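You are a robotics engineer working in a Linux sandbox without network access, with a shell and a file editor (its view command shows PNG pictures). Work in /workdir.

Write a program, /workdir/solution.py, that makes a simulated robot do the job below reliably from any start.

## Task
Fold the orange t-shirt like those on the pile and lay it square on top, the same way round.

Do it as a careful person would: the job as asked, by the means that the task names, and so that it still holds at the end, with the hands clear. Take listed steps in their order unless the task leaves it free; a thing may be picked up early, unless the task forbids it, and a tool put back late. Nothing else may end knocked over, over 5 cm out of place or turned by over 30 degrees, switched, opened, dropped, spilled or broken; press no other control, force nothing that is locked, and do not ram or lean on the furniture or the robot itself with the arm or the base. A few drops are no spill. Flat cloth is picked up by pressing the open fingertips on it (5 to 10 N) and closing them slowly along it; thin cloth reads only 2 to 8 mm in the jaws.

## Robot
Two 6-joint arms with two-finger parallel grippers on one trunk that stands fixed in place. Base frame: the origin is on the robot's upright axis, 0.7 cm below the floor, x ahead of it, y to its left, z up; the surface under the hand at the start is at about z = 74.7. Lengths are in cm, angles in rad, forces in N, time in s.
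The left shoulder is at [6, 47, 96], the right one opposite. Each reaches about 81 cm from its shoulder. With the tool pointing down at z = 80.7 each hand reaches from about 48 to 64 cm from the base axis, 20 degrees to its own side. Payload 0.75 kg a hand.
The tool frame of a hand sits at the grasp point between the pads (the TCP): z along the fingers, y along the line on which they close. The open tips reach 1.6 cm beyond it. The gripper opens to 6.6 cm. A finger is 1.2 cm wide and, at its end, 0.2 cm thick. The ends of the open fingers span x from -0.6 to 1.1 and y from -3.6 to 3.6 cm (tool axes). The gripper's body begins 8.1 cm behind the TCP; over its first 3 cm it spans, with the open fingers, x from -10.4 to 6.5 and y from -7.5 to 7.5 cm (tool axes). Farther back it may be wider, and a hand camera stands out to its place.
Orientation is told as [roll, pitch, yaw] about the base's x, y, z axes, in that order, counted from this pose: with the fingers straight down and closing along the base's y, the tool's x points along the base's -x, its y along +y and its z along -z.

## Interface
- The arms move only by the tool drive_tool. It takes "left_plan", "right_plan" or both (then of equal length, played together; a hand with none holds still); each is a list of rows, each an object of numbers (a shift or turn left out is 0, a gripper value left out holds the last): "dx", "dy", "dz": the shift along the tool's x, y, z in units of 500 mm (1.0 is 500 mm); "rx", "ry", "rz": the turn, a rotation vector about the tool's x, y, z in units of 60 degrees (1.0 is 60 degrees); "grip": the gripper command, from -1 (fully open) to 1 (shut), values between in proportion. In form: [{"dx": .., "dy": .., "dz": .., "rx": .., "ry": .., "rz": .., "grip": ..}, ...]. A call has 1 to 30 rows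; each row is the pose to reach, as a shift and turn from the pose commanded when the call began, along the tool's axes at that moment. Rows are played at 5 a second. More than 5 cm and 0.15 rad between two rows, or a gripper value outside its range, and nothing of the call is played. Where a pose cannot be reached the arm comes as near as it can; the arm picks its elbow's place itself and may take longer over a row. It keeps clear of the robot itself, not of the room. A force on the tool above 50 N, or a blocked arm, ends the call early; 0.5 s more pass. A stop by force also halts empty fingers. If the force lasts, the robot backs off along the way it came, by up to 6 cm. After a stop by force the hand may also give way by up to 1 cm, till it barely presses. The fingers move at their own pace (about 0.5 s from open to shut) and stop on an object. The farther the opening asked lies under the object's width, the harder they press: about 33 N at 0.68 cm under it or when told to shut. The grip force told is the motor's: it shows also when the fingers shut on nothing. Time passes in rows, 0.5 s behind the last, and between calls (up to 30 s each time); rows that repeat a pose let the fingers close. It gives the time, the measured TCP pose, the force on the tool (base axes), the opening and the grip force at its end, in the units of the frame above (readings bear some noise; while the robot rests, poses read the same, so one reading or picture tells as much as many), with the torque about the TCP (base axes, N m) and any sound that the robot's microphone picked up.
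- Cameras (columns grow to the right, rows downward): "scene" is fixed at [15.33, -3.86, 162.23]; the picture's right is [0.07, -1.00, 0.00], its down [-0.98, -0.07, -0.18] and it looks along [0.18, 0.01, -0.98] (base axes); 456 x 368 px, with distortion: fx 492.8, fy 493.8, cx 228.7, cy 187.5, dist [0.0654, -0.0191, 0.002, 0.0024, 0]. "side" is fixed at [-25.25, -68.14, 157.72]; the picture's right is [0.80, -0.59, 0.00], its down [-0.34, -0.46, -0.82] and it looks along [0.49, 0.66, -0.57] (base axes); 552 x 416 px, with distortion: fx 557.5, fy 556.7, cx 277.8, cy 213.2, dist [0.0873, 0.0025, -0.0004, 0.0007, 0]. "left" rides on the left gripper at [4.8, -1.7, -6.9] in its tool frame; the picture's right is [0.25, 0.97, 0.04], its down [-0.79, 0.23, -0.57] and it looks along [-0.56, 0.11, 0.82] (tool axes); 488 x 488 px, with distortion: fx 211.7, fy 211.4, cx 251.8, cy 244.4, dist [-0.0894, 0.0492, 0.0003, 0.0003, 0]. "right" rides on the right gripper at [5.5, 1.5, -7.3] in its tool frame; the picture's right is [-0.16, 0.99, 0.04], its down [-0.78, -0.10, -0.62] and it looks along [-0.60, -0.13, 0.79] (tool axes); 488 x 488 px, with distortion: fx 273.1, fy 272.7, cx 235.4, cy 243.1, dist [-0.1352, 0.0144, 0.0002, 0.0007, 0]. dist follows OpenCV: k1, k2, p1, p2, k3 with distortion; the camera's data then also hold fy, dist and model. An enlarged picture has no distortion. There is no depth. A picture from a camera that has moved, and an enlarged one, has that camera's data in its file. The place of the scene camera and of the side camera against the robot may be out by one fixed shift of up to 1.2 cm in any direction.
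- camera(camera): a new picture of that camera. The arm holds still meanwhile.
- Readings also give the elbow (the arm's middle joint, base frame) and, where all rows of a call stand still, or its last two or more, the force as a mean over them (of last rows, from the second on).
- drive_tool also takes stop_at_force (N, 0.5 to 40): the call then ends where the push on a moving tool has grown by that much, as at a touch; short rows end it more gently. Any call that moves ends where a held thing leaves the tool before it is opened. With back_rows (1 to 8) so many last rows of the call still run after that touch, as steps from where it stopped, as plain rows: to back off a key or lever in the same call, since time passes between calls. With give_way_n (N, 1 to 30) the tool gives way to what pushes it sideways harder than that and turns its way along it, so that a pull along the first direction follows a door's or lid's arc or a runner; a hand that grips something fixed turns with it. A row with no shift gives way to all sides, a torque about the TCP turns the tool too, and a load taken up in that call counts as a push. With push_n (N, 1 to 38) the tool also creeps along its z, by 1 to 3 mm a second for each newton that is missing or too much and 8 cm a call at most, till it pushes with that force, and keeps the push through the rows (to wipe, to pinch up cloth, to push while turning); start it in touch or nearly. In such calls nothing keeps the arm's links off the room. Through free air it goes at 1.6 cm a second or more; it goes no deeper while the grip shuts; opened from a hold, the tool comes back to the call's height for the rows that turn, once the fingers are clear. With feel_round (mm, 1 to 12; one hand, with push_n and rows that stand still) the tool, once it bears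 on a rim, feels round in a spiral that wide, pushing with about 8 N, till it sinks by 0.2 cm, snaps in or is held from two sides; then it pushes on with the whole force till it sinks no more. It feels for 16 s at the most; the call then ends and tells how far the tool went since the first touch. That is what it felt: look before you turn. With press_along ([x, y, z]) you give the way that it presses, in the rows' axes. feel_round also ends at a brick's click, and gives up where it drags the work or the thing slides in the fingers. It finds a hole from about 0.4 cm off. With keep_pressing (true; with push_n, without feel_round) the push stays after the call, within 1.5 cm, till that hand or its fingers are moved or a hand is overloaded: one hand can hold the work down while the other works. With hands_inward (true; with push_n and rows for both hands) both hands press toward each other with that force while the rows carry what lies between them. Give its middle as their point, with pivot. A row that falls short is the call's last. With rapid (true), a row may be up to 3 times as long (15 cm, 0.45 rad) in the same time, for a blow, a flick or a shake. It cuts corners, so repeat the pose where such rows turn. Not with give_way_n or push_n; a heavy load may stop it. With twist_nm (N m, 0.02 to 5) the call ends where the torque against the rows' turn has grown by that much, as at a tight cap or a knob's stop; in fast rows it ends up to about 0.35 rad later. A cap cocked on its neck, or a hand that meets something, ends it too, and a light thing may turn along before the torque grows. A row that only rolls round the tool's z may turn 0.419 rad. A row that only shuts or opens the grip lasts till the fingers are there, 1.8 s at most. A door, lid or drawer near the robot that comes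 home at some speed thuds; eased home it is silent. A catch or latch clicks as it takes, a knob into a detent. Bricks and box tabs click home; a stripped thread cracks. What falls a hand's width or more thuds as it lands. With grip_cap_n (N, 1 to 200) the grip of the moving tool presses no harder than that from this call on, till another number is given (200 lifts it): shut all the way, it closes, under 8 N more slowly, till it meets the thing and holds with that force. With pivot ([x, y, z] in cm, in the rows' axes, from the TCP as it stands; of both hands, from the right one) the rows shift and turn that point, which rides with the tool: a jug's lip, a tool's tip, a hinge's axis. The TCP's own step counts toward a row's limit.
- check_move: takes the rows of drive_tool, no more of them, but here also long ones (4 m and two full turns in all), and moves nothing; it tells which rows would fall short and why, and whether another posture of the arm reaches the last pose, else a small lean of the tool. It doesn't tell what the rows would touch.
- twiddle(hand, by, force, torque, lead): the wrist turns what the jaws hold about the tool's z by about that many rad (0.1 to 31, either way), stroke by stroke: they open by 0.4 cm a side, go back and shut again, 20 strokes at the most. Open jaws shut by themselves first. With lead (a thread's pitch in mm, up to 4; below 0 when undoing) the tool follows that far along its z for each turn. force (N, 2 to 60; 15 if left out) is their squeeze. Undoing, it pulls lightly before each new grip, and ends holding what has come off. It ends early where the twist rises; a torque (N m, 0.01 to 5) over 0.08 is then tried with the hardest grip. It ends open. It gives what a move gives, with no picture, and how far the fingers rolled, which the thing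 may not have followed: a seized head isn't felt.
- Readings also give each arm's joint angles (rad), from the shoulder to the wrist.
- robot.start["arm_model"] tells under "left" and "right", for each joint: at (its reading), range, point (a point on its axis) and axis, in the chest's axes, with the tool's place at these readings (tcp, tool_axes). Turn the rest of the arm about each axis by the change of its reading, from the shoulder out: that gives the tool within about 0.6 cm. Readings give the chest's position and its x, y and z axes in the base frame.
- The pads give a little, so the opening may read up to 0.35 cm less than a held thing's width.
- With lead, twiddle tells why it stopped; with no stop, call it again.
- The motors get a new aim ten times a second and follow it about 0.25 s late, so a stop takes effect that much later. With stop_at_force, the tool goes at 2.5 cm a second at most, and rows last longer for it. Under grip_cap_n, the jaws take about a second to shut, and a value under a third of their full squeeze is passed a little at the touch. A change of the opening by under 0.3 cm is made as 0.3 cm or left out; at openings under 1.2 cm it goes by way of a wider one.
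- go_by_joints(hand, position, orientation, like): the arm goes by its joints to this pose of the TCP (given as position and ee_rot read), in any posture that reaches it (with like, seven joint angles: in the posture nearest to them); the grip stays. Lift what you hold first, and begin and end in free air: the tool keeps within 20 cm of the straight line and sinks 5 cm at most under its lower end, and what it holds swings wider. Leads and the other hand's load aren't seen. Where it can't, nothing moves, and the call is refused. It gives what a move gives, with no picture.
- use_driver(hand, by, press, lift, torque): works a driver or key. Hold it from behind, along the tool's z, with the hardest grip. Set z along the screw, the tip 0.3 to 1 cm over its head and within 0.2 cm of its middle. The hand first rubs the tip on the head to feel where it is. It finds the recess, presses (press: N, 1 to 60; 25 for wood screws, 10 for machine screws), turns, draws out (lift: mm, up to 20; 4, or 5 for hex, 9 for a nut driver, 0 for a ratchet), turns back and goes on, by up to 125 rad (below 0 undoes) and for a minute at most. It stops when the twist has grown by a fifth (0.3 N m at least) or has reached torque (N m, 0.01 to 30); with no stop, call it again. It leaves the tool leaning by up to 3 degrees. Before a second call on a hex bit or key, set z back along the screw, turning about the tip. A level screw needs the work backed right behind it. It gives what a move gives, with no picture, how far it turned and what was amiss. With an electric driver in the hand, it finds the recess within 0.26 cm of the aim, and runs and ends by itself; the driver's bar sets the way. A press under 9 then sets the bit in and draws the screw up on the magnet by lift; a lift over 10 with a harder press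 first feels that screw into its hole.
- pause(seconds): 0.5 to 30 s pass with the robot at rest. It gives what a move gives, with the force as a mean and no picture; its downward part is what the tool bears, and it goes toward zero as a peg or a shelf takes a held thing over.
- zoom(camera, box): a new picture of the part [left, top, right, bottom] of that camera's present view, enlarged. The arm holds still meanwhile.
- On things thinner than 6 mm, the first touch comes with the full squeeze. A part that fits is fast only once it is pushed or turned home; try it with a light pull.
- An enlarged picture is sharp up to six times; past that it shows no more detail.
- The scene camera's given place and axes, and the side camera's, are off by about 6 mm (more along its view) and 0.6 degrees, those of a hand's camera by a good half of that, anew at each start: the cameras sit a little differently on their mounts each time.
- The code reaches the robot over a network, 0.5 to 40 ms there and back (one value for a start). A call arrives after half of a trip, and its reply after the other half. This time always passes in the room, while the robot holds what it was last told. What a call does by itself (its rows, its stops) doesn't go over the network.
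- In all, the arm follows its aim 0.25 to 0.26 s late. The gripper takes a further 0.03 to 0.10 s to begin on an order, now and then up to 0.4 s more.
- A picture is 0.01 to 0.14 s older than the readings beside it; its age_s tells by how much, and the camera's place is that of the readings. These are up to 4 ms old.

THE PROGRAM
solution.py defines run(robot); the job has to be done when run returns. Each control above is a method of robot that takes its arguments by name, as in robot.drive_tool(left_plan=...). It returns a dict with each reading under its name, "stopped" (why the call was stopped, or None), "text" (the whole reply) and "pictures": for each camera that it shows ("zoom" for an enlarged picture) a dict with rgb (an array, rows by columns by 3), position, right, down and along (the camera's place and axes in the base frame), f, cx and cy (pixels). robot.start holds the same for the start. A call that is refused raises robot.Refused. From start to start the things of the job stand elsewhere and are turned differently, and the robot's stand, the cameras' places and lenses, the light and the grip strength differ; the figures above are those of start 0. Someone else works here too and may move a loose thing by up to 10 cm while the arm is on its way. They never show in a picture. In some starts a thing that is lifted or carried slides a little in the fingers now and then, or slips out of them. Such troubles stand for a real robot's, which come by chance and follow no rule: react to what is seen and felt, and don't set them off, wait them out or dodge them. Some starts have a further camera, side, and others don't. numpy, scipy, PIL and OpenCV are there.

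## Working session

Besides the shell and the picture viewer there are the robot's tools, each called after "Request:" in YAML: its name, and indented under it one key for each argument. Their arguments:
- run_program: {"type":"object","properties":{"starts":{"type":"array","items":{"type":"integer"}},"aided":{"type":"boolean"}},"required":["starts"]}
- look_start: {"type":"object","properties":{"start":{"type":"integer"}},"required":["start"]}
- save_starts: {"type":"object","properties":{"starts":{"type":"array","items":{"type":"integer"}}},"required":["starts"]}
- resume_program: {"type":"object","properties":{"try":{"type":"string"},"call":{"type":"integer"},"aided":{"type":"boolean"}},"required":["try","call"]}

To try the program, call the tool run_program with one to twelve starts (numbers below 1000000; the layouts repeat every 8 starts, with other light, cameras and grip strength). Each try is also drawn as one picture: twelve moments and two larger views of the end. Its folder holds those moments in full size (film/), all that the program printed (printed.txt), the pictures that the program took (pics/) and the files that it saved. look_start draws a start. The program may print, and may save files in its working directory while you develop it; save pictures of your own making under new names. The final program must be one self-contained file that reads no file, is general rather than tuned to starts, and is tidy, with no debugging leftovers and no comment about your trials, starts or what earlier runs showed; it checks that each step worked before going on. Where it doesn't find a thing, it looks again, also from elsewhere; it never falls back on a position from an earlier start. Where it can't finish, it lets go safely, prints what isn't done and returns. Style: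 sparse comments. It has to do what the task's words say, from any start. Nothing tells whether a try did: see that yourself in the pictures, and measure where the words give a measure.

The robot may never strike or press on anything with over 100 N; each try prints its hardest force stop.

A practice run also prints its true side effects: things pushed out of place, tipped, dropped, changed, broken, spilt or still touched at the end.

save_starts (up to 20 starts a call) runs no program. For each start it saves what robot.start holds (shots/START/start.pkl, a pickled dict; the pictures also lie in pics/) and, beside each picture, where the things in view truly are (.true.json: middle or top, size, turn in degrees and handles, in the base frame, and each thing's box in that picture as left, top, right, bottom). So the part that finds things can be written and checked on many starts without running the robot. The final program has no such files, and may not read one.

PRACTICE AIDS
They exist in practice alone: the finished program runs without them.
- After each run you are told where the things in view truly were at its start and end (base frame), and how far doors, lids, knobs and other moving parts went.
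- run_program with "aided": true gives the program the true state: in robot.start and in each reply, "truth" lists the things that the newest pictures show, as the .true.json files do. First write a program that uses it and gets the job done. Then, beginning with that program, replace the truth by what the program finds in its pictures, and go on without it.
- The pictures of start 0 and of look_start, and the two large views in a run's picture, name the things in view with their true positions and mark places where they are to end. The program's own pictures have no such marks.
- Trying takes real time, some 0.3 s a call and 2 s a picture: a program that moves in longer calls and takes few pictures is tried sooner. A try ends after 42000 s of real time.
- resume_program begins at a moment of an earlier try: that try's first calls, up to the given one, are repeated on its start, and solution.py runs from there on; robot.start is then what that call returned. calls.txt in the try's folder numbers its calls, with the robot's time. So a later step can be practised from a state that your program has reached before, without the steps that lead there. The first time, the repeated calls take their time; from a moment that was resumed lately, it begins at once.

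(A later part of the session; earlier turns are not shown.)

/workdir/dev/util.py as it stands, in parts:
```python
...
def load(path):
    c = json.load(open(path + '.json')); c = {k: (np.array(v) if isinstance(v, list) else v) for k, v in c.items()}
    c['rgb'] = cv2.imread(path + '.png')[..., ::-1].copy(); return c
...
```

```bash
cd /workdir/dev; cat job.py; cat exp1.py
```

```text
STATIONS = ((34, 21, 119, -.035), (37.5, 20, 120, .15), (41, 19, 120, .34))
FOLDED = Block((0, 0), 0, 21.5, 19.5, 5.6)
HANG = 55
THIN = .12


class Failed(Exception):
    pass


class Job:
    def __init__(self, robot):
        self.robot, self.rig = robot, Rig(robot)
        self.hands = self.left, self.right = self.rig.hands
        self.z = None
        self.count = 0  #D

    def tiles(self, camera):
        rows, columns = self.robot.start['pictures'][camera]['rgb'].shape[:2]
        w, h = columns // 2 + 6, rows // 2 + 6
        boxes = [[u, v, u + w, v + h] for v in ((0, rows - h) if camera == 'scene' else (0,)) for u in (0, columns - w)]
        replies = [self.robot.zoom(camera=camera, box=box) for box in boxes]
        self.truth.update({(t['name'], round(t['top_z']) if 'folded' in t['name'] else 0): t for r in replies for t in r.get('truth') or []})  #D
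        return [reply['pictures']['zoom'] for reply in replies]

    def park(self, hands):
        self.rig.move({h: [(at(h.pos, max(h.pos[2], 100)), None), ((30, 45 * h.side, 112), DOWN, OPEN)] for h in hands})
        for hand in hands:
            self.rig.settle(hand)

    def shoot(self, hands):
        self.truth = {}  #D
        self.park(hands)
        views = {'scene': View(self.tiles('scene'))}
        for i, (x, y, z, tilt) in enumerate(STATIONS):
            self.rig.move({h: [((x, y * h.side, z), upright(0, tilt))] for h in hands}, rest=1)
            for hand in hands:
                views[hand.name, i] = View(self.tiles(hand.name), (hand.seen_pos, hand.seen_rot))
        return views

    def survey(self):
        """Line the cameras up, find the table by sight and touch, and find the pile."""
        self.known = self.shoot(self.hands)
        views = list(self.known.values())
        z, links = register(views, [], 74.7, 2)
        spots = np.concatenate([pairs[:, 0] for _, _, pairs in links])
        self.table = find_table(views, spots)
        self.top = polygon(self.table)
        for view in views:
            view.classify(z, self.top)
        self.z = self.touch(views, z)
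        log('table z %.2f stereo %.2f' % (self.z, z), self.table.round(0).tolist())  #D
        self.rig.floor = self.z - .6
        register(views, [], self.z, .1, rough=False)
        self.pile = None
        return self.interpret(views, 'survey')

    def touch(self, views, z):
        room = ndimage.distance_transform_edt(self.top & ~np.any([v.cloth for v in views], 0)) / SCALE
        hand = self.left
        spot = GRID.reshape(-1, 2)[np.argmax(np.minimum(room, 10) - .3 * abs(distance(GRID, hand.shoulder[:2]) - 46) - 9 * (GRID[..., 0] < 32))]
        self.rig.move({hand: [(at(spot, z + 20), DOWN), (at(spot, z + TIP + 4), DOWN)]})
        for _ in range(4):
            self.rig.move({hand: [(at(spot, z + TIP - 5), DOWN)]}, step=.5, stop_at_force=6)
            height = hand.seen_pos[2]
            self.rig.move({hand: [(hand.pos - .4 * UP, DOWN)]})
            if hand.seen_pos[2] > height - .25:
                self.rig.move({hand: [(at(spot, z + 20), DOWN)]})
                return height - TIP
        raise Failed('the table was not felt')

    def look(self, tag, hands=None):
        views = self.shoot(hands or self.hands)
        for key, view in views.items():
            view.error = self.known[key].error
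        return self.interpret(list(views.values()), tag)

    def interpret(self, views, tag):
        for view in views:
            view.classify(self.z, self.top)
        pile = find_block(views, self.z, FOLDED, self.pile and self.pile.centre)
        if pile and (not self.pile or distance(pile.lime, self.pile.lime) > 1):
            self.pile = pile
            log('pile', pile.centre, round(np.degrees(pile.angle)), np.array([pile.length, pile.width, pile.height]))  #D
        if not self.pile:
            raise Failed('the pile was not found')
        sight = Sight(views, self.z, self.top, self.pile)
        self.dump(sight, tag)  #D
        return sight

    def dump(self, sight, tag):  #D
        self.count += 1; V = sight.views  #D
        self.tee = self.truth.get(('orange t-shirt', 0)); t = self.tee or {}  #D
        log('LOOK', self.count, tag, 'area %.0f' % sight.area, t.get('own_corners'), t.get('neck'), t.get('lies_open'), 'real %.0f' % (time.time() - T0))  #D
        pack = [([{k: (cv2.imencode('.jpg', v, [cv2.IMWRITE_JPEG_QUALITY, 96])[1] if k == 'rgb' else v) for k, v in tile.items()} for tile in v.tiles], v.tool, v.error) for v in V]  #D
        pickle.dump(dict(views=pack, z=self.z, table=self.table, pile=self.pile.__dict__, truth=list(self.truth.values()), mask=np.packbits(sight.mask)), open('look%02d_%s.pkl' % (self.count, tag), 'wb'))  #D
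        W = [v.seen * (1 / (1 + (distance(GRID, v.origin[:2]) / (v.origin[2] - self.z) * 3) ** 2)) ** 4 * (v.rgb.max(2) > 40) for v in V]  #D
        im = (sum(v.rgb * w[..., None] for v, w in zip(V, W)) / np.maximum(sum(W), 1e-12)[..., None]).clip(0, 255).astype('u1')  #D
        cv2.imwrite('look%02d_%s.jpg' % (self.count, tag), im[..., ::-1])  #D

    def near_edge(self, y):
        a, b = self.table[0], self.table[3]
        return a[0] + (y - a[1]) * (b[0] - a[0]) / (b[1] - a[1])

    def left_edge(self, x):
        a, b = self.table[3], self.table[2]
        return a[1] + (x - a[0]) * (b[1] - a[1]) / (b[0] - a[0])

    def pinch(self, goals, height=0):
        """goals: for each hand (xy, heading to close along). True if every hand holds cloth afterwards."""
        spots = {h: at(xy, self.z + height) for h, (xy, _) in goals.items()}
        rots = {h: h.pinching(spots[h], closing) for h, (_, closing) in goals.items()}
        log('pinch', [(h.name, spots[h], round(np.degrees(goals[h][1])), None if rots[h] is None else np.degrees(Rot.from_matrix(rots[h] @ DOWN.T).as_euler('xyz')).round()) for h in goals])  #D
        if any(rot is None for rot in rots.values()):
            return False
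        above = {h: spots[h] - (TIP + 1.2) * rots[h][:, 2] for h in goals}
        self.rig.move({h: [(above[h] + 14 * UP, rots[h], OPEN), (above[h] + 2.5 * UP, rots[h])] for h in goals}, rest=1)
        self.rig.move({h: [(above[h] + h.lag - .3 * UP, rots[h])] for h in goals})
        before = {h: h.seen_pos for h in goals}
        grips = [OPEN, OPEN, *np.linspace(OPEN, SHUT, 6)[1:], SHUT]
        self.rig.play({h: [(h.pos, h.rot, grip) for grip in grips] for h in goals}, push_n=7)
        for hand in goals:
            hand.pos = hand.pos + hand.rot[:, 2] * ((hand.seen_pos - before[hand]) @ hand.rot[:, 2] + .2)
            hand.adrift = True
        return all(h.gap > THIN for h in goals)

    def let_go(self, hands, gap=4):
        self.rig.move({h: [(None, None, opening(gap)), (None, None), (h.pos + 10 * UP, None)] for h in hands})

    def grip_at(self, sight, tip, depth=2):
        inward = sight.inward(tip)[0]
        return tip + depth * inward, heading(inward)

    def trail(self, sight, tip, keep):
        """Lift the shirt by one tip and lower it so that its lowest tip comes to lie free on the table."""
        hand = self.left
        if not self.pinch({hand: self.grip_at(sight, tip)}):
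            return False
        y = np.clip(self.pile.corners()[:, 1].max() + 14, -3, 8)
        x = max(self.near_edge(y) + 16, 40)
        rot = upright(hand.outward((x, y)))
        route = [(hand.pos + 22 * UP, upright(hand.yaw)), ((x, y, self.z + HANG + 6), rot), (None, None), ((x, y, self.z + HANG - 1), rot),
                 ((x, y + 26, self.z + HANG - 25), rot)]
        if not keep:
            route.append(((x, y + 38, self.z + 9), rot))
        return self.rig.move({hand: route}) and hand.gap > THIN

    def trailing_tip(self, sight):
        points = outline(sight.mask)
        far = points[np.argmax(distance(points, self.hold_xy))]
        tips = sight.tips()
        return tips[np.argmin(distance(tips, far))] if distance(tips, far).min() < 2 else far

    def pair(self, centre, span, height, angle=0):
        """Poses of both hands, span apart on a line across the heading angle."""
        across = frame(angle)[1]
        return {h: (at(centre + h.side * span / 2 * across, self.z + height), upright(h.turned + angle)) for h in self.hands}

    def carry(self, *stages, **options):
        return self.rig.move({h: [stage[h] for stage in stages] for h in stages[0]}, **options)

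    def take_pair(self):
        """Note how the hands are turned against the line between them."""
        angle = heading(self.left.pos - self.right.pos) - np.pi / 2
        for hand in self.hands:
            hand.turned = np.clip(wrap(hand.yaw - angle) + hand.side * .6, -1.1, 1.1) - hand.side * .6

    def tauten(self, centre, span, height, most):
        while True:
            self.carry(self.pair(centre, span, height))
            reached = distance(self.left.seen_pos, self.right.seen_pos)
            log('span %.1f reached %.1f' % (span, reached))  #D
            if span - reached > 2.6 or span >= most:
                return reached - 1
            span = min(span + 3.5, most)

    def spread(self, sight, tip):
        """Hold the shirt by two tips that lie far apart and lay it down taut."""
        if not self.trail(sight, tip, True):
            return False
        self.hold_xy = self.left.pos[:2]
        sight = self.look('trail', [self.right])
        if not self.pinch({self.right: self.grip_at(sight, self.trailing_tip(sight), 1.7)}):
            return False
        self.take_pair()
        y = min(max(self.pile.corners()[:, 1].max() + 31, 10), self.left_edge(32) - 29)
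        near = max(self.near_edge(y - 25), self.near_edge(y + 25), 23) + 6
        centre = np.array([near + 26, y])
        self.carry({self.left: (None, None), self.right: (self.right.pos + 14 * UP, None)}, self.pair(centre, 38, 36))
        span = self.tauten(centre, 41.5, 36, 56)
        self.carry(self.pair(centre + [4, 0], span, 33), self.pair(np.array([near + 7, y]), span, 8), self.pair(np.array([near, y]), span, 3.4))
        return True
T0 = time.time()


def run(robot):
    job = Job(robot); L, R = job.hands; rig = job.rig
    sight = job.survey()
    def own(): return np.array(job.tee['own_corners'])
    def snap(xy, r=3.5):
        tips = sight.tips(); d = distance(tips, xy)
        if d.min() < r: return tips[np.argmin(d)]
        pts = outline(sight.mask); return pts[np.argmin(distance(pts, xy))]
    def best_tip(): return next(t for t in sight.tips() if L.spare(t) > 0)
    def drag(tip):
        job.trail(sight, tip, False); job.hold_xy = L.pos[:2]; job.let_go([L], 6.6)
        return job.look('drag')
    sight = drag(best_tip())
    state = 'crumpled'
    for it in range(4):
        P = own(); C = P[:, :2]
        up = np.cross(np.append(C[2] - C[1], 0), np.append(C[3] - C[2], 0))[2] > 0
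        pairs = [(h, s) for h, s in ((1, 2), (0, 3)) if L.spare(C[s]) > -3 and R.spare(C[h]) > -3 and distance(C[h], C[s]) > 29 and distance(snap(C[h]), C[h]) < 5 and distance(snap(C[s]), C[s]) < 6]
        log('STATE', it, job.tee['lies_open'], pairs, up)
        if job.tee['lies_open'] > .5 and pairs:
            h, s = pairs[0]
            if job.tee['lies_open'] > .9 and not up: state = 'flat'; break
            if not job.pinch({L: job.grip_at(sight, snap(C[s])), R: job.grip_at(sight, snap(C[h]))}):
                job.let_go(job.hands); sight = job.look('miss'); continue
            job.take_pair()
            mid = (L.pos + R.pos)[:2] / 2; span0 = distance(L.pos, R.pos); ang = heading(L.pos - R.pos) - np.pi / 2
            y = min(max(job.pile.corners()[:, 1].max() + 23, 8), job.left_edge(45) - 28)
            span = 34; toward = h == 1
            log('relay', toward, y)
            near = max(job.near_edge(y - 17), job.near_edge(y + 17), 24) + 3
            def two(xl, xr, zl, zr): return {L: (np.array([xl, y + 16.5, job.z + zl]), upright(L.turned)), R: (np.array([xr, y - 16.5, job.z + zr]), upright(R.turned))}
            if toward:
                job.carry(job.pair(mid, span0, 18, ang), two(58, 56, 52, 45), two(70, 66, 49, 42), two(70, 66, 49, 42), two(near + 10, near + 16, 9, 7), two(near, near + 7, 3.2, 3.2))
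            else:
                job.carry(job.pair(mid, span0, 18, ang), two(40, 42, 52, 45), two(24, 28, 49, 42), two(24, 28, 49, 42), two(63, 57, 9, 7), two(71, 63, 3.6, 3.6))
            job.let_go(job.hands); sight = job.look('relay')
            continue
        sleeves = [k for k in (2, 3) if L.spare(C[k]) > 0 and distance(snap(C[k]), C[k]) < 3.5 and P[k, 2] < job.z + 3]
        tip = job.trailing_tip(sight) if it == 0 else snap(C[sleeves[0]]) if sleeves else best_tip()
        if L.spare(tip) < -1: tip = best_tip()
        log('T1', tip, distance(C, tip))
        job.spread(sight, tip); job.let_go(job.hands); sight = job.look('spread')
    log('END', state, job.tee['lies_open'], time.time() - T0); print(state, job.tee['lies_open'])
```

```bash
cd /workdir/dev; cat off.py mont.py mock.py t_mock.py; ls ../runs/007_start21 ../runs/007_start21/* | head -40; tail -30 ../runs/007_start21/log.txt; tail -5 ../runs/007_start21/calls.txt
```

```text
import os,sys,glob; os.makedirs('/tmp/mock',exist_ok=True); os.chdir('/tmp/mock')
for _f in ('motion','vision','scene','shirt','job'): exec(compile(open(f'/workdir/dev/{_f}.py').read(),_f+'.py','exec'))
def load_views(d):
    V=[]
    for tiles,tool,e in d['views']:
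        v=View([{**t,'rgb':cv2.imdecode(t['rgb'],1)} for t in tiles],tool); v.error=e; V.append(v)
    return V
def load_look(f,full=False):
    d=pickle.load(open(f,'rb')); p=d['pile']; d['pile']=Block(p['centre'],p['angle'],p['length'],p['width'],p['height']); d['pile'].lime=p['lime']
    if full:
        V=load_views(d); top=polygon(d['table'])
        for v in V: v.classify(d['z'],top)
        s=Sight(V,d['z'],top,d['pile'])
    else:
        s=Sight.__new__(Sight); s.mask=np.unpackbits(d['mask']).reshape(GRID.shape[:2])>0; s.area=area(s.mask)
        s.depth=blur(ndimage.distance_transform_edt(s.mask)-ndimage.distance_transform_edt(~s.mask),.3)/SCALE
    d['im']=cv2.imread(f[:-3]+'jpg'); d['tee']=next((t for t in d['truth'] if 'own_corners' in t),None)
    if not full:
        c=chroma(d['im'][...,::-1]); s.green=morph((c[...,0]<-.02)&(c[...,1]>.2),cv2.MORPH_CLOSE,.6)&s.mask
    return s,d
def line(im,pts,col,closed=True): cv2.polylines(im,[np.round(to_pixels(pts)*16).astype('i4')],closed,col,1,cv2.LINE_AA,4)
def dot(im,p,col,r=2): cv2.circle(im,tuple(np.round(to_pixels(p[:2])).astype(int).tolist()),r,col,-1)
def sheet(ims,cols,sc=1,box=(52,-26)):
    ims=[cv2.resize(i[30:360,(64-box[0])*5:(64-box[1])*5],None,fx=sc,fy=sc,interpolation=cv2.INTER_AREA if sc<1 else cv2.INTER_CUBIC) for i in ims]; ims+=[ims[0]*0]*(-len(ims)%cols)
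    cv2.imwrite('/workdir/m.png',np.vstack([np.hstack(ims[i:i+cols]) for i in range(0,len(ims),cols)]))
def text(im,s,row=0): cv2.putText(im,s,(66,48+18*row),0,.55,(255,255,255),3); cv2.putText(im,s,(66,48+18*row),0,.55,(0,0,0),1)
import sys,glob,pickle,cv2,numpy as np,re
run=sys.argv[1]; starts=sys.argv[2].split(','); pat=sys.argv[3]; sc=float(sys.argv[4]); cols=int(sys.argv[5]) if len(sys.argv)>5 else 0
y0,y1=(int(v) for v in (sys.argv[6].split(',') if len(sys.argv)>6 else (52,-26)))
rows=[]
for k in starts:
    row=[]
    for f in sorted(glob.glob(f'/workdir/runs/{run}_*{k}/look*.jpg')):
        if not re.search(pat,f.split('/')[-1]): continue
        im=cv2.imread(f); d=pickle.load(open(f[:-3]+'pkl','rb'))
        px=lambda p:(int((64-p[1])*5),int((88-p[0])*5))
        for t in d['truth']:
            if 'own_corners' in t:
                for i,c in enumerate(t['own_corners']): cv2.circle(im,px(c),3,[(255,0,0),(255,255,0),(0,255,0),(255,0,255)][i],-1)
        im=cv2.resize(im[40:355,(64-y0)*5:(64-y1)*5],None,fx=sc,fy=sc,interpolation=cv2.INTER_AREA if sc<1 else cv2.INTER_CUBIC)
        cv2.putText(im,f.split('/')[-2].split('start')[-1]+' '+f.split('look')[-1][:-4],(2,12),0,.45,(0,0,0),1); row.append(im)
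    if row: rows.append(row)
if cols: a=sum(rows,[]); rows=[a[i:i+cols] for i in range(0,len(a),cols)]
n=max(map(len,rows)); cv2.imwrite('/workdir/m.png',np.vstack([np.hstack(r+[r[0]*0]*(n-len(r))) for r in rows]))
"""Kinematic stand-in for the robot: only for catching Python errors and refused rows."""
import pickle, numpy as np, cv2, os, sys
from scipy.spatial.transform import Rotation as Rot
DOWN = np.diag([-1., 1., -1.])
class Refused(Exception): pass
class Mock:
    Refused = Refused
    def __init__(self, k=0):
        self.start = pickle.load(open(f'/workdir/shots/{k}/start.pkl', 'rb')); s = self.start
        self.z = 74.2; self.clock = 0
        self.pose = {h: [np.array(s[h + '_position']), Rot.from_euler('xyz', s[h + '_ee_rot']).as_matrix() @ DOWN, -1.] for h in ('left', 'right')}
        self.mount = {}
        for h in self.pose:
            p, R, _ = self.pose[h]; c = s['pictures'][h]
            self.mount[h] = {k: R.T @ (np.array(c[k]) - (p if k == 'position' else 0)) for k in ('position', 'right', 'down', 'along')}
        rng = np.random.default_rng(0); n = cv2.GaussianBlur(rng.normal(size=(1200, 1800)).astype('f4'), (0, 0), 9, sigmaY=2.); n /= n.std()
        self.wood = (np.array([200, 170, 120]) * (1 + .05 * n[..., None])).astype('f4')
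        self.wood[~self.poly([[22, -60], [80, -60], [80, 48], [22, 48]])] = 60
        self.pile = np.array([48., -36]), .4
        self.shapes = []; self.tee = None; self.on_release = lambda: None
    def px(self, p): return ((np.array([110, 90]) - np.asarray(p, float)) * 10)[..., ::-1]
    def poly(self, p):
        m = np.zeros((1200, 1800), 'u1'); cv2.fillPoly(m, [self.px(p).astype('i4')], 1); return m > 0
    def reply(self, **kw):
        r = dict(stopped=None, text='', clock=self.clock); r.update(kw)
        for h, (p, R, g) in self.pose.items():
            q = p.copy(); q[2] = max(q[2], self.z + 1.6 * -R[2, 2])
            r.update({h + '_position': q.tolist(), h + '_ee_rot': Rot.from_matrix(R @ DOWN.T).as_euler('xyz').tolist(), h + '_finger_gap': max(.4, 3.3 * (1 - g)), h + '_contact_force': [0, 0, 0]})
        return r
    def drive_tool(self, left_plan=None, right_plan=None, **o):
        stopped = None; released = False
        if left_plan and right_plan: assert len(left_plan) == len(right_plan)
        for h, plan in (('left', left_plan), ('right', right_plan)):
            if not plan: continue
            assert 1 <= len(plan) <= 30
            p0, R0, g0 = self.pose[h]; sh = np.array([6, 47 if h == 'left' else -47, 96]); k = 3 if o.get('rapid') else 1
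            for row in plan:
                p = p0 + R0 @ np.array([row['dx'], row['dy'], row['dz']]) * 50; R = R0 @ Rot.from_rotvec(np.array([row['rx'], row['ry'], row['rz']]) * np.pi / 3).as_matrix()
                assert np.linalg.norm(p - self.pose[h][0]) <= 5 * k and Rot.from_matrix(R.T @ self.pose[h][1]).magnitude() <= .15 * k and abs(row['grip']) <= 1, (h, p, self.pose[h][0], Rot.from_matrix(R.T @ self.pose[h][1]).magnitude())
                if np.linalg.norm(p - 20 * R[:, 2] - sh) > 60.2: print('out of reach', h, p)
                self.pose[h] = [p, R, row['grip']]
                if o.get('stop_at_force') and p[2] < self.z + 1.6: stopped = 'force'; break
            released |= g0 > .9 and self.pose[h][2] < .5
        self.clock += len(left_plan or right_plan) * .2 + .5
        if released: self.on_release()
        return self.reply(stopped=stopped)
    def go_by_joints(self, hand, position, orientation):
        self.pose[hand][:2] = np.array(position), Rot.from_euler('xyz', orientation).as_matrix() @ DOWN; return self.reply()
    def zoom(self, camera, box):
        c = dict(self.start['pictures'][camera])
        if camera in self.pose:
            p, R, _ = self.pose[camera]; c.update({k: R @ v + (p if k == 'position' else 0) for k, v in self.mount[camera].items()})
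        w, h = 2 * (box[2] - box[0]), 2 * (box[3] - box[1]); f, cx, cy = 2 * c['f'], 2 * (c['cx'] - box[0]), 2 * (c['cy'] - box[1])
        u, v = np.meshgrid(np.arange(w), np.arange(h)); d = ((u - cx) / f)[..., None] * np.array(c['right']) + ((v - cy) / f)[..., None] * np.array(c['down']) + np.array(c['along']); e = np.array(c['position'])
        def hit(z): return e[:2] + d[..., :2] * ((z - e[2]) / np.minimum(d[..., 2], -.01))[..., None]
        tex = self.wood.copy()
        for pts, col in self.shapes: tex[self.poly(pts)] = col
        q = self.px(hit(self.z)).astype('f4'); rgb = cv2.remap(tex, q[..., 0], q[..., 1], cv2.INTER_LINEAR, borderValue=(60, 60, 60))
        ce, a = self.pile; A = np.array([[np.cos(a), np.sin(a)], [-np.sin(a), np.cos(a)]])
        for hh in (0, 1.4, 2.8, 4.2, 5.6):
            l = (hit(self.z + hh) - ce) @ A.T; rgb[(abs(l) < [10.8, 9.7]).all(-1)] = (200, 105, 45)
        rgb[np.linalg.norm(l - [-3.6, 0], axis=-1) < 4.3] = (160, 200, 80)
        out = dict(rgb=rgb.clip(0, 255).astype('u1'), f=f, cx=cx, cy=cy, **{k: c[k] for k in ('position', 'right', 'down', 'along')})
        return self.reply(pictures={'zoom': out}, truth=[self.tee] if self.tee else [])
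ORANGE = (200, 105, 45)
HALF = np.array([[0, 5.5], [-3.5, 15], [-9, 23.5], [-17, 19], [-15, 15.5], [-43, 16]]); FLAT = np.vstack([HALF, HALF[::-1] * [1, -1]])
DIAG = np.vstack([HALF, [[-15, -16], [-9, -23.5], [-3.5, -15], [0, -5.5]]])
def place(p, xy, a): return np.array(p) @ np.array([[np.cos(a), np.sin(a)], [-np.sin(a), np.cos(a)]]) + xy
def load():
    os.makedirs('/tmp/mock', exist_ok=True); os.chdir('/tmp/mock'); ns = {}; exec(compile(open('/workdir/solution.py').read(), 'solution.py', 'exec'), ns); return ns
import sys; sys.path.insert(0,'/workdir/dev')
from mock import *
ns=load(); m=Mock()
def state(poly,own,lo):
    m.shapes=[(poly,ORANGE)]; m.tee=dict(name='orange t-shirt',top_z=76,own_corners=[[*c,74.3] for c in own],neck=[0,0,0],lies_open=lo)
heap=np.array([[30,0],[35,-10],[48,-6],[50,8],[38,12]]); state(heap,heap[:4],.2)
F=FLAT*[1,-1]; D=DIAG*[1,-1]; own=np.array([[-43,16],[-43,-16],[-9,-23.5],[-9,23.5]])
seq=[(heap+[3,10],heap[:4]+[3,10],.3)]+[(place(D,[53,22],.85),place(own*[1,1],[53,22],.85),.6)]+[(place(F,[50,38],1.57),place(own,[50,38],1.57),.85)]*3
def rel():
    if seq: state(*seq.pop(0))
m.on_release=rel
ns['run'](m)
../runs/007_start21/calls.txt
../runs/007_start21/film.png
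../runs/007_start21/log.txt
../runs/007_start21/look01_survey.jpg
../runs/007_start21/look01_survey.pkl
../runs/007_start21/look02_drag.jpg
../runs/007_start21/look02_drag.pkl
../runs/007_start21/look03_trail.jpg
../runs/007_start21/look03_trail.pkl
../runs/007_start21/look04_spread.jpg
../runs/007_start21/look04_spread.pkl
../runs/007_start21/look05_relay.jpg
../runs/007_start21/look05_relay.pkl
../runs/007_start21/look06_relay.jpg
../runs/007_start21/look06_relay.pkl
../runs/007_start21/look07_relay.jpg
../runs/007_start21/look07_relay.pkl
../runs/007_start21/printed.txt
../runs/007_start21/solution.py

../runs/007_start21:
calls.txt
film.png
log.txt
look01_survey.jpg
look01_survey.pkl
look02_drag.jpg
look02_drag.pkl
look03_trail.jpg
look03_trail.pkl
look04_spread.jpg
look04_spread.pkl
look05_relay.jpg
look05_relay.pkl
look06_relay.jpg
look06_relay.pkl
look07_relay.jpg
look07_relay.pkl
printed.txt
solution.py
  l t175.1 (1s) cmd [ 37.5  20.  120. ] err [ 0.2  0.1 -0.8] F [-7.1  7.1 -8.2] gap 6.60 
  r t175.1 (1s) cmd [ 37.5 -20.  120. ] err [ 0.2 -0.1 -0.8] F [-7.3 -7.  -8.9] gap 6.60 
  l t176.3 (1s) cmd [ 41.  19. 120.] err [ 0.2 -0.  -0.5] F [ 2.3 -1.   4.8] gap 6.60 
  r t176.3 (1s) cmd [ 41. -19. 120.] err [ 0.1  0.  -0.3] F [1.5 0.6 4.1] gap 6.60 
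LOOK 6 relay area 1372 [[67.9, -1.9, 74.5], [39.3, 2.5, 74.0], [35.3, 39.0, 75.0], [72.2, 29.2, 76.9]] [55.5, 37.9, 74.0] 0.74 real 1936
STATE 3 0.74 [(1, 2)] False
pinch [('left', array([36.65, 37.28, 73.85]), -34, array([ 0.,  0., 56.])), ('right', array([40.66,  3.92, 73.85]), 34, array([  0., -14., 110.]))]
  l t181.3 (3s) cmd [36.7 37.3 79.2] err [-0.1 -0.1 -0.1] F [ 1.7 -0.2  3.1] gap 6.60 
  r t181.3 (3s) cmd [40.9  3.3 79.1] err [-0.1 -0.8 -1. ] F [-2.3 -3.7  2.4] gap 6.60 
  l t182.1 (2s) cmd [36.7 37.3 76.4] err [-0.2 -0.1 -0.1] F [ 0.6 -1.5  1.6] gap 6.60 
  r t182.1 (2s) cmd [41.   4.1 77.2] err [-0.1 -1.  -1.1] F [-4.8 -7.4  2.4] gap 6.60 
  l t190.4 (101s) cmd [36.7 37.3 76.4] err [ 0.1 -0.3 -0.8] F [ 0.8 -0.2  9.3] gap 0.55 {'push_n': 7}
  r t190.4 (101s) cmd [41.   4.1 77.2] err [ 0.5 -0.1 -2. ] F [-2.1 -4.2  9.5] gap 0.53 {'push_n': 7}
relay True 13.531088174326689
  l t196.9 (103s) cmd [37.  30.  82.9] err [-0.  -0.1 -0.3] F [1.8 0.  2.5] gap 0.48 
  r t196.9 (103s) cmd [43.  -3.  80.9] err [-0.3 -0.5 -2.3] F [ -7.8 -11.6   1.5] gap 0.29 
  l t198.0 (15s) cmd [27.  30.  77.1] err [-0.2  0.1 -0.4] F [ 3.3 -1.8 -2.4] gap 0.48 
  r t198.0 (15s) cmd [34.  -3.  77.1] err [ 0.5 -0.2 -1.5] F [6.2 6.6 4.9] gap 0.31 
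  l t199.8 (16s) cmd [27.  30.  87.1] err [-0.7  0.5 -0.9] F [-0.4 -0.6 -3.5] gap 3.98 
  r t199.8 (16s) cmd [34.  -3.  87.1] err [-0.5 -0.7 -3.5] F [ 0.1 -0.4 -3.4] gap 4.00 
  l t203.4 (2s) cmd [ 30.  45. 112.] err [-0.2 -0.2 -0.8] F [-4.  -0.5 -4.5] gap 6.38 
  r t203.4 (2s) cmd [ 30. -45. 112.] err [-0.1  0.4 -1.8] F [ 0.   0.6 -3.3] gap 6.40 
  l t206.9 (1s) cmd [ 34.  21. 119.] err [ 0.   0.1 -0.7] F [-6.3  5.6 -7.2] gap 6.38 
  r t206.9 (1s) cmd [ 34. -21. 119.] err [ 0.1 -0.  -0.6] F [-6.2 -6.9 -9. ] gap 6.40 
  l t208.1 (1s) cmd [ 37.5  20.  120. ] err [ 0.   0.2 -0.7] F [-6.6  6.6 -7.7] gap 6.38 
  r t208.1 (1s) cmd [ 37.5 -20.  120. ] err [ 0.  -0.2 -0.6] F [-7.7 -6.7 -8.1] gap 6.40 
  l t209.4 (1s) cmd [ 41.  19. 120.] err [ 0.2 -0.1 -0.7] F [ 3.4 -3.4  5.5] gap 6.38 
  r t209.4 (1s) cmd [ 41. -19. 120.] err [ 0.1 -0.1 -0.3] F [0.4 0.7 3.9] gap 6.40 
LOOK 7 relay area 1635 [[62.2, -6.3, 75.3], [32.6, -2.6, 74.0], [24.7, 31.6, 75.8], [71.0, 24.5, 74.6]] [48.7, 38.8, 74.2] 0.89 real 2188
END crumpled 0.89 2188.4888846874237
184 209.4 s drive_tool
185 209.4 s zoom
186 209.4 s zoom
187 209.4 s zoom
188 209.4 s zoom
```

```bash
cd /workdir; ls start0 start0/pics shots shots/0 pics | head -60; cat shots/0/pics/*scene*.true.json 2>/dev/null | head -120
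```

```text
pics:

shots:
0
1
10
11
12
13
14
15
2
3
4
5
6
7
8
9

shots/0:
pics
start.pkl

start0:
pics

start0/pics:
000_left.json
000_left.png
000_right.json
000_right.png
000_scene.json
000_scene.png
000_side.json
000_side.png
{"time_s": 0.0, "things": [{"name": "orange t-shirt", "centre": [36.0, -4.8, 77.7], "corners": [[29.8, -14.2, 75.1], [40.2, -15.7, 75.6], [42.5, 3.0, 74.8], [28.3, 6.5, 76.4]], "top_z": 84.2, "own_corners": [[29.8, -14.2, 75.1], [33.1, -11.2, 75.5], [38.4, -14.7, 74.8], [31.3, 5.5, 74.8]], "lies_open": 0.2, "neck": [42.5, -12.8, 74.9], "box": [165, 108, 302, 214]}, {"name": "folded orange t-shirt", "centre": [49.4, -36.4, 79.6], "corners": [[36.4, -32.2, 80.6], [44.8, -49.2, 80.6], [62.5, -40.8, 80.6], [56.5, -23.2, 79.8]], "top_z": 80.7, "box": [345, 34, 462, 166]}, {"name": "folded orange t-shirt", "centre": [49.6, -36.9, 77.6], "corners": [[36.5, -33.0, 78.6], [45.3, -49.8, 78.5], [62.8, -41.2, 78.5], [56.4, -23.6, 78.0]], "top_z": 78.7, "box": [345, 72, 461, 167]}, {"name": "folded orange t-shirt", "centre": [49.8, -36.1, 75.7], "corners": [[37.0, -31.6, 76.6], [44.9, -48.8, 76.5], [62.7, -40.9, 76.6], [57.1, -23.2, 76.1]], "top_z": 76.7, "box": [339, 59, 400, 167]}]}
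```

View /workdir/start0/pics/000_side.png

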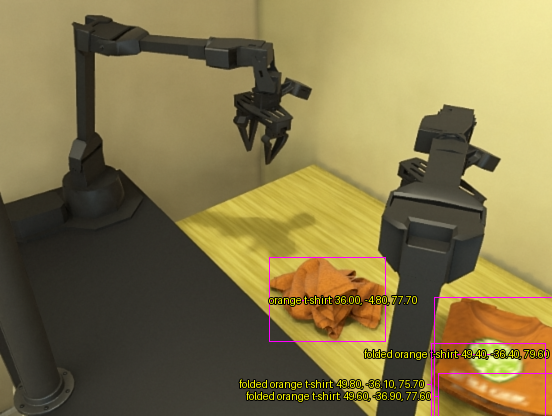

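```bash
cd /workdir/dev; python3 mont.py 007 start21 . 0.7 4 52,-55
```

```text
(no output)
```

View /workdir/m.png

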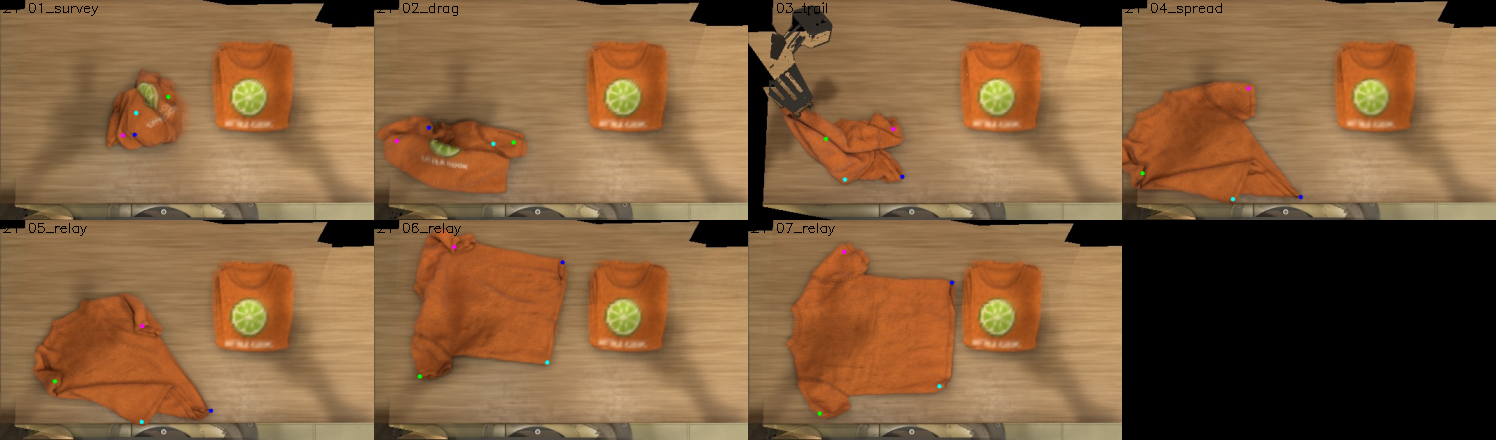

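```bash
cd /workdir; grep -h "push_n" runs/007*/log.txt | sed 's/.*gap \([0-9.]*\).*/\1/' | sort -n | tr '\n' ' '; echo; grep -h -A1 "push_n" runs/007*/log.txt | grep '!' | sed 's/[0-9.]\+/N/g' | sort | uniq -c | sort -rn | head; python3 -c "
import pickle
s=pickle.load(open('shots/5/start.pkl','rb'));print(s.keys());print(s['arm_model']['right']);print({k:v['rgb'].shape for k,v in s['pictures'].items()})
for k in range(16):
  s=pickle.load(open(f'shots/{k}/start.pkl','rb'));print(k,{k:v['rgb'].shape[:2] for k,v in s['pictures'].items()})
"
```

```text
0.16 0.18 0.18 0.24 0.24 0.26 0.29 0.30 0.33 0.34 0.35 0.36 0.36 0.37 0.37 0.37 0.39 0.39 0.40 0.40 0.41 0.41 0.41 0.41 0.42 0.42 0.42 0.42 0.42 0.44 0.44 0.45 0.46 0.46 0.46 0.46 0.48 0.48 0.48 0.48 0.48 0.48 0.51 0.51 0.51 0.52 0.52 0.52 0.53 0.53 0.55 0.58 0.59 0.61 0.62 0.62 0.62 0.63 0.63 0.63 0.65 0.65 0.66 0.66 0.66 0.67 0.67 0.67 0.67 0.67 0.68 0.69 0.69 0.70 0.73 0.76 0.76 0.77 0.78 0.82 0.85 0.87 1.15 2.58 2.73 
      2   ! None ['left hand out of reach, approached as far as the arm can: row N (row N: joint N at its end (N is at the shoulder); short by N cm and N rad)']
dict_keys(['stopped', 'text', 'clock', 'left_position', 'left_ee_rot', 'left_contact_force', 'left_torque', 'left_finger_gap', 'left_finger_force', 'left_joint angles', 'left_elbow', 'right_position', 'right_ee_rot', 'right_contact_force', 'right_torque', 'right_finger_gap', 'right_finger_force', 'right_joint angles', 'right_elbow', 'chest position', 'chest axes', 'pictures', 'arm_model'])
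{'at': [0.92223, 0.3742, 0.0, 1.35664, 0.00122, 1.43396, 0.91473], 'range': [[-3.05433, 3.05433], [-1.81514, 1.22173], [0.0, 0.0], [0.03491, 3.10669], [-3.05433, 3.05433], [-1.8326, 2.19911], [-3.05433, 3.05433]], 'point': [[6.0, -47.0, -4.8], [6.0, -47.0, 0.0], [6.0, -47.0, 0.0], [15.97, -33.84, 25.75], [27.9, -18.11, 22.56], [33.86, -10.24, 20.96], [33.7, -10.43, 10.49]], 'axis': [[0.0, 0.0, 1.0], [-0.797, 0.604, 0.0], [0.0, 0.0, 0.0], [-0.797, 0.604, 0.0], [0.5963, 0.7868, -0.1595], [-0.7968, 0.6042, 0.0012], [-0.015, -0.0178, -0.9997]], 'slides': [False, False, False, False, False, False, False], 'tcp': [33.57, -10.59, 0.99], 'tool_axes': [[-0.9999, -0.0064, 0.0143], [-0.0067, 0.9998, -0.0177], [-0.0142, -0.0178, -0.9997]]}
{'scene': (368, 456, 3), 'right': (488, 488, 3), 'left': (488, 488, 3), 'side': (416, 552, 3)}
0 {'scene': (368, 456), 'right': (488, 488), 'left': (488, 488), 'side': (416, 552)}
1 {'scene': (368, 456), 'right': (488, 488), 'left': (488, 488), 'side': (416, 552)}
2 {'scene': (368, 456), 'right': (488, 488), 'left': (488, 488), 'side': (416, 552)}
3 {'scene': (368, 456), 'right': (488, 488), 'left': (488, 488), 'side': (416, 552)}
4 {'scene': (368, 456), 'right': (488, 488), 'left': (488, 488), 'side': (416, 552)}
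5 {'scene': (368, 456), 'right': (488, 488), 'left': (488, 488), 'side': (416, 552)}
6 {'scene': (368, 456), 'right': (488, 488), 'left': (488, 488), 'side': (416, 552)}
7 {'scene': (368, 456), 'right': (488, 488), 'left': (488, 488), 'side': (416, 552)}
8 {'scene': (368, 456), 'right': (488, 488), 'left': (488, 488), 'side': (416, 552)}
9 {'scene': (368, 456), 'right': (488, 488), 'left': (488, 488), 'side': (416, 552)}
10 {'scene': (368, 456), 'right': (488, 488), 'left': (488, 488), 'side': (416, 552)}
11 {'scene': (368, 456), 'right': (488, 488), 'left': (488, 488), 'side': (416, 552)}
12 {'scene': (368, 456), 'right': (488, 488), 'left': (488, 488), 'side': (416, 552)}
13 {'scene': (368, 456), 'right': (488, 488), 'left': (488, 488), 'side': (416, 552)}
14 {'scene': (368, 456), 'right': (488, 488), 'left': (488, 488), 'side': (416, 552)}
15 {'scene': (368, 456), 'right': (488, 488), 'left': (488, 488), 'side': (416, 552)}
```

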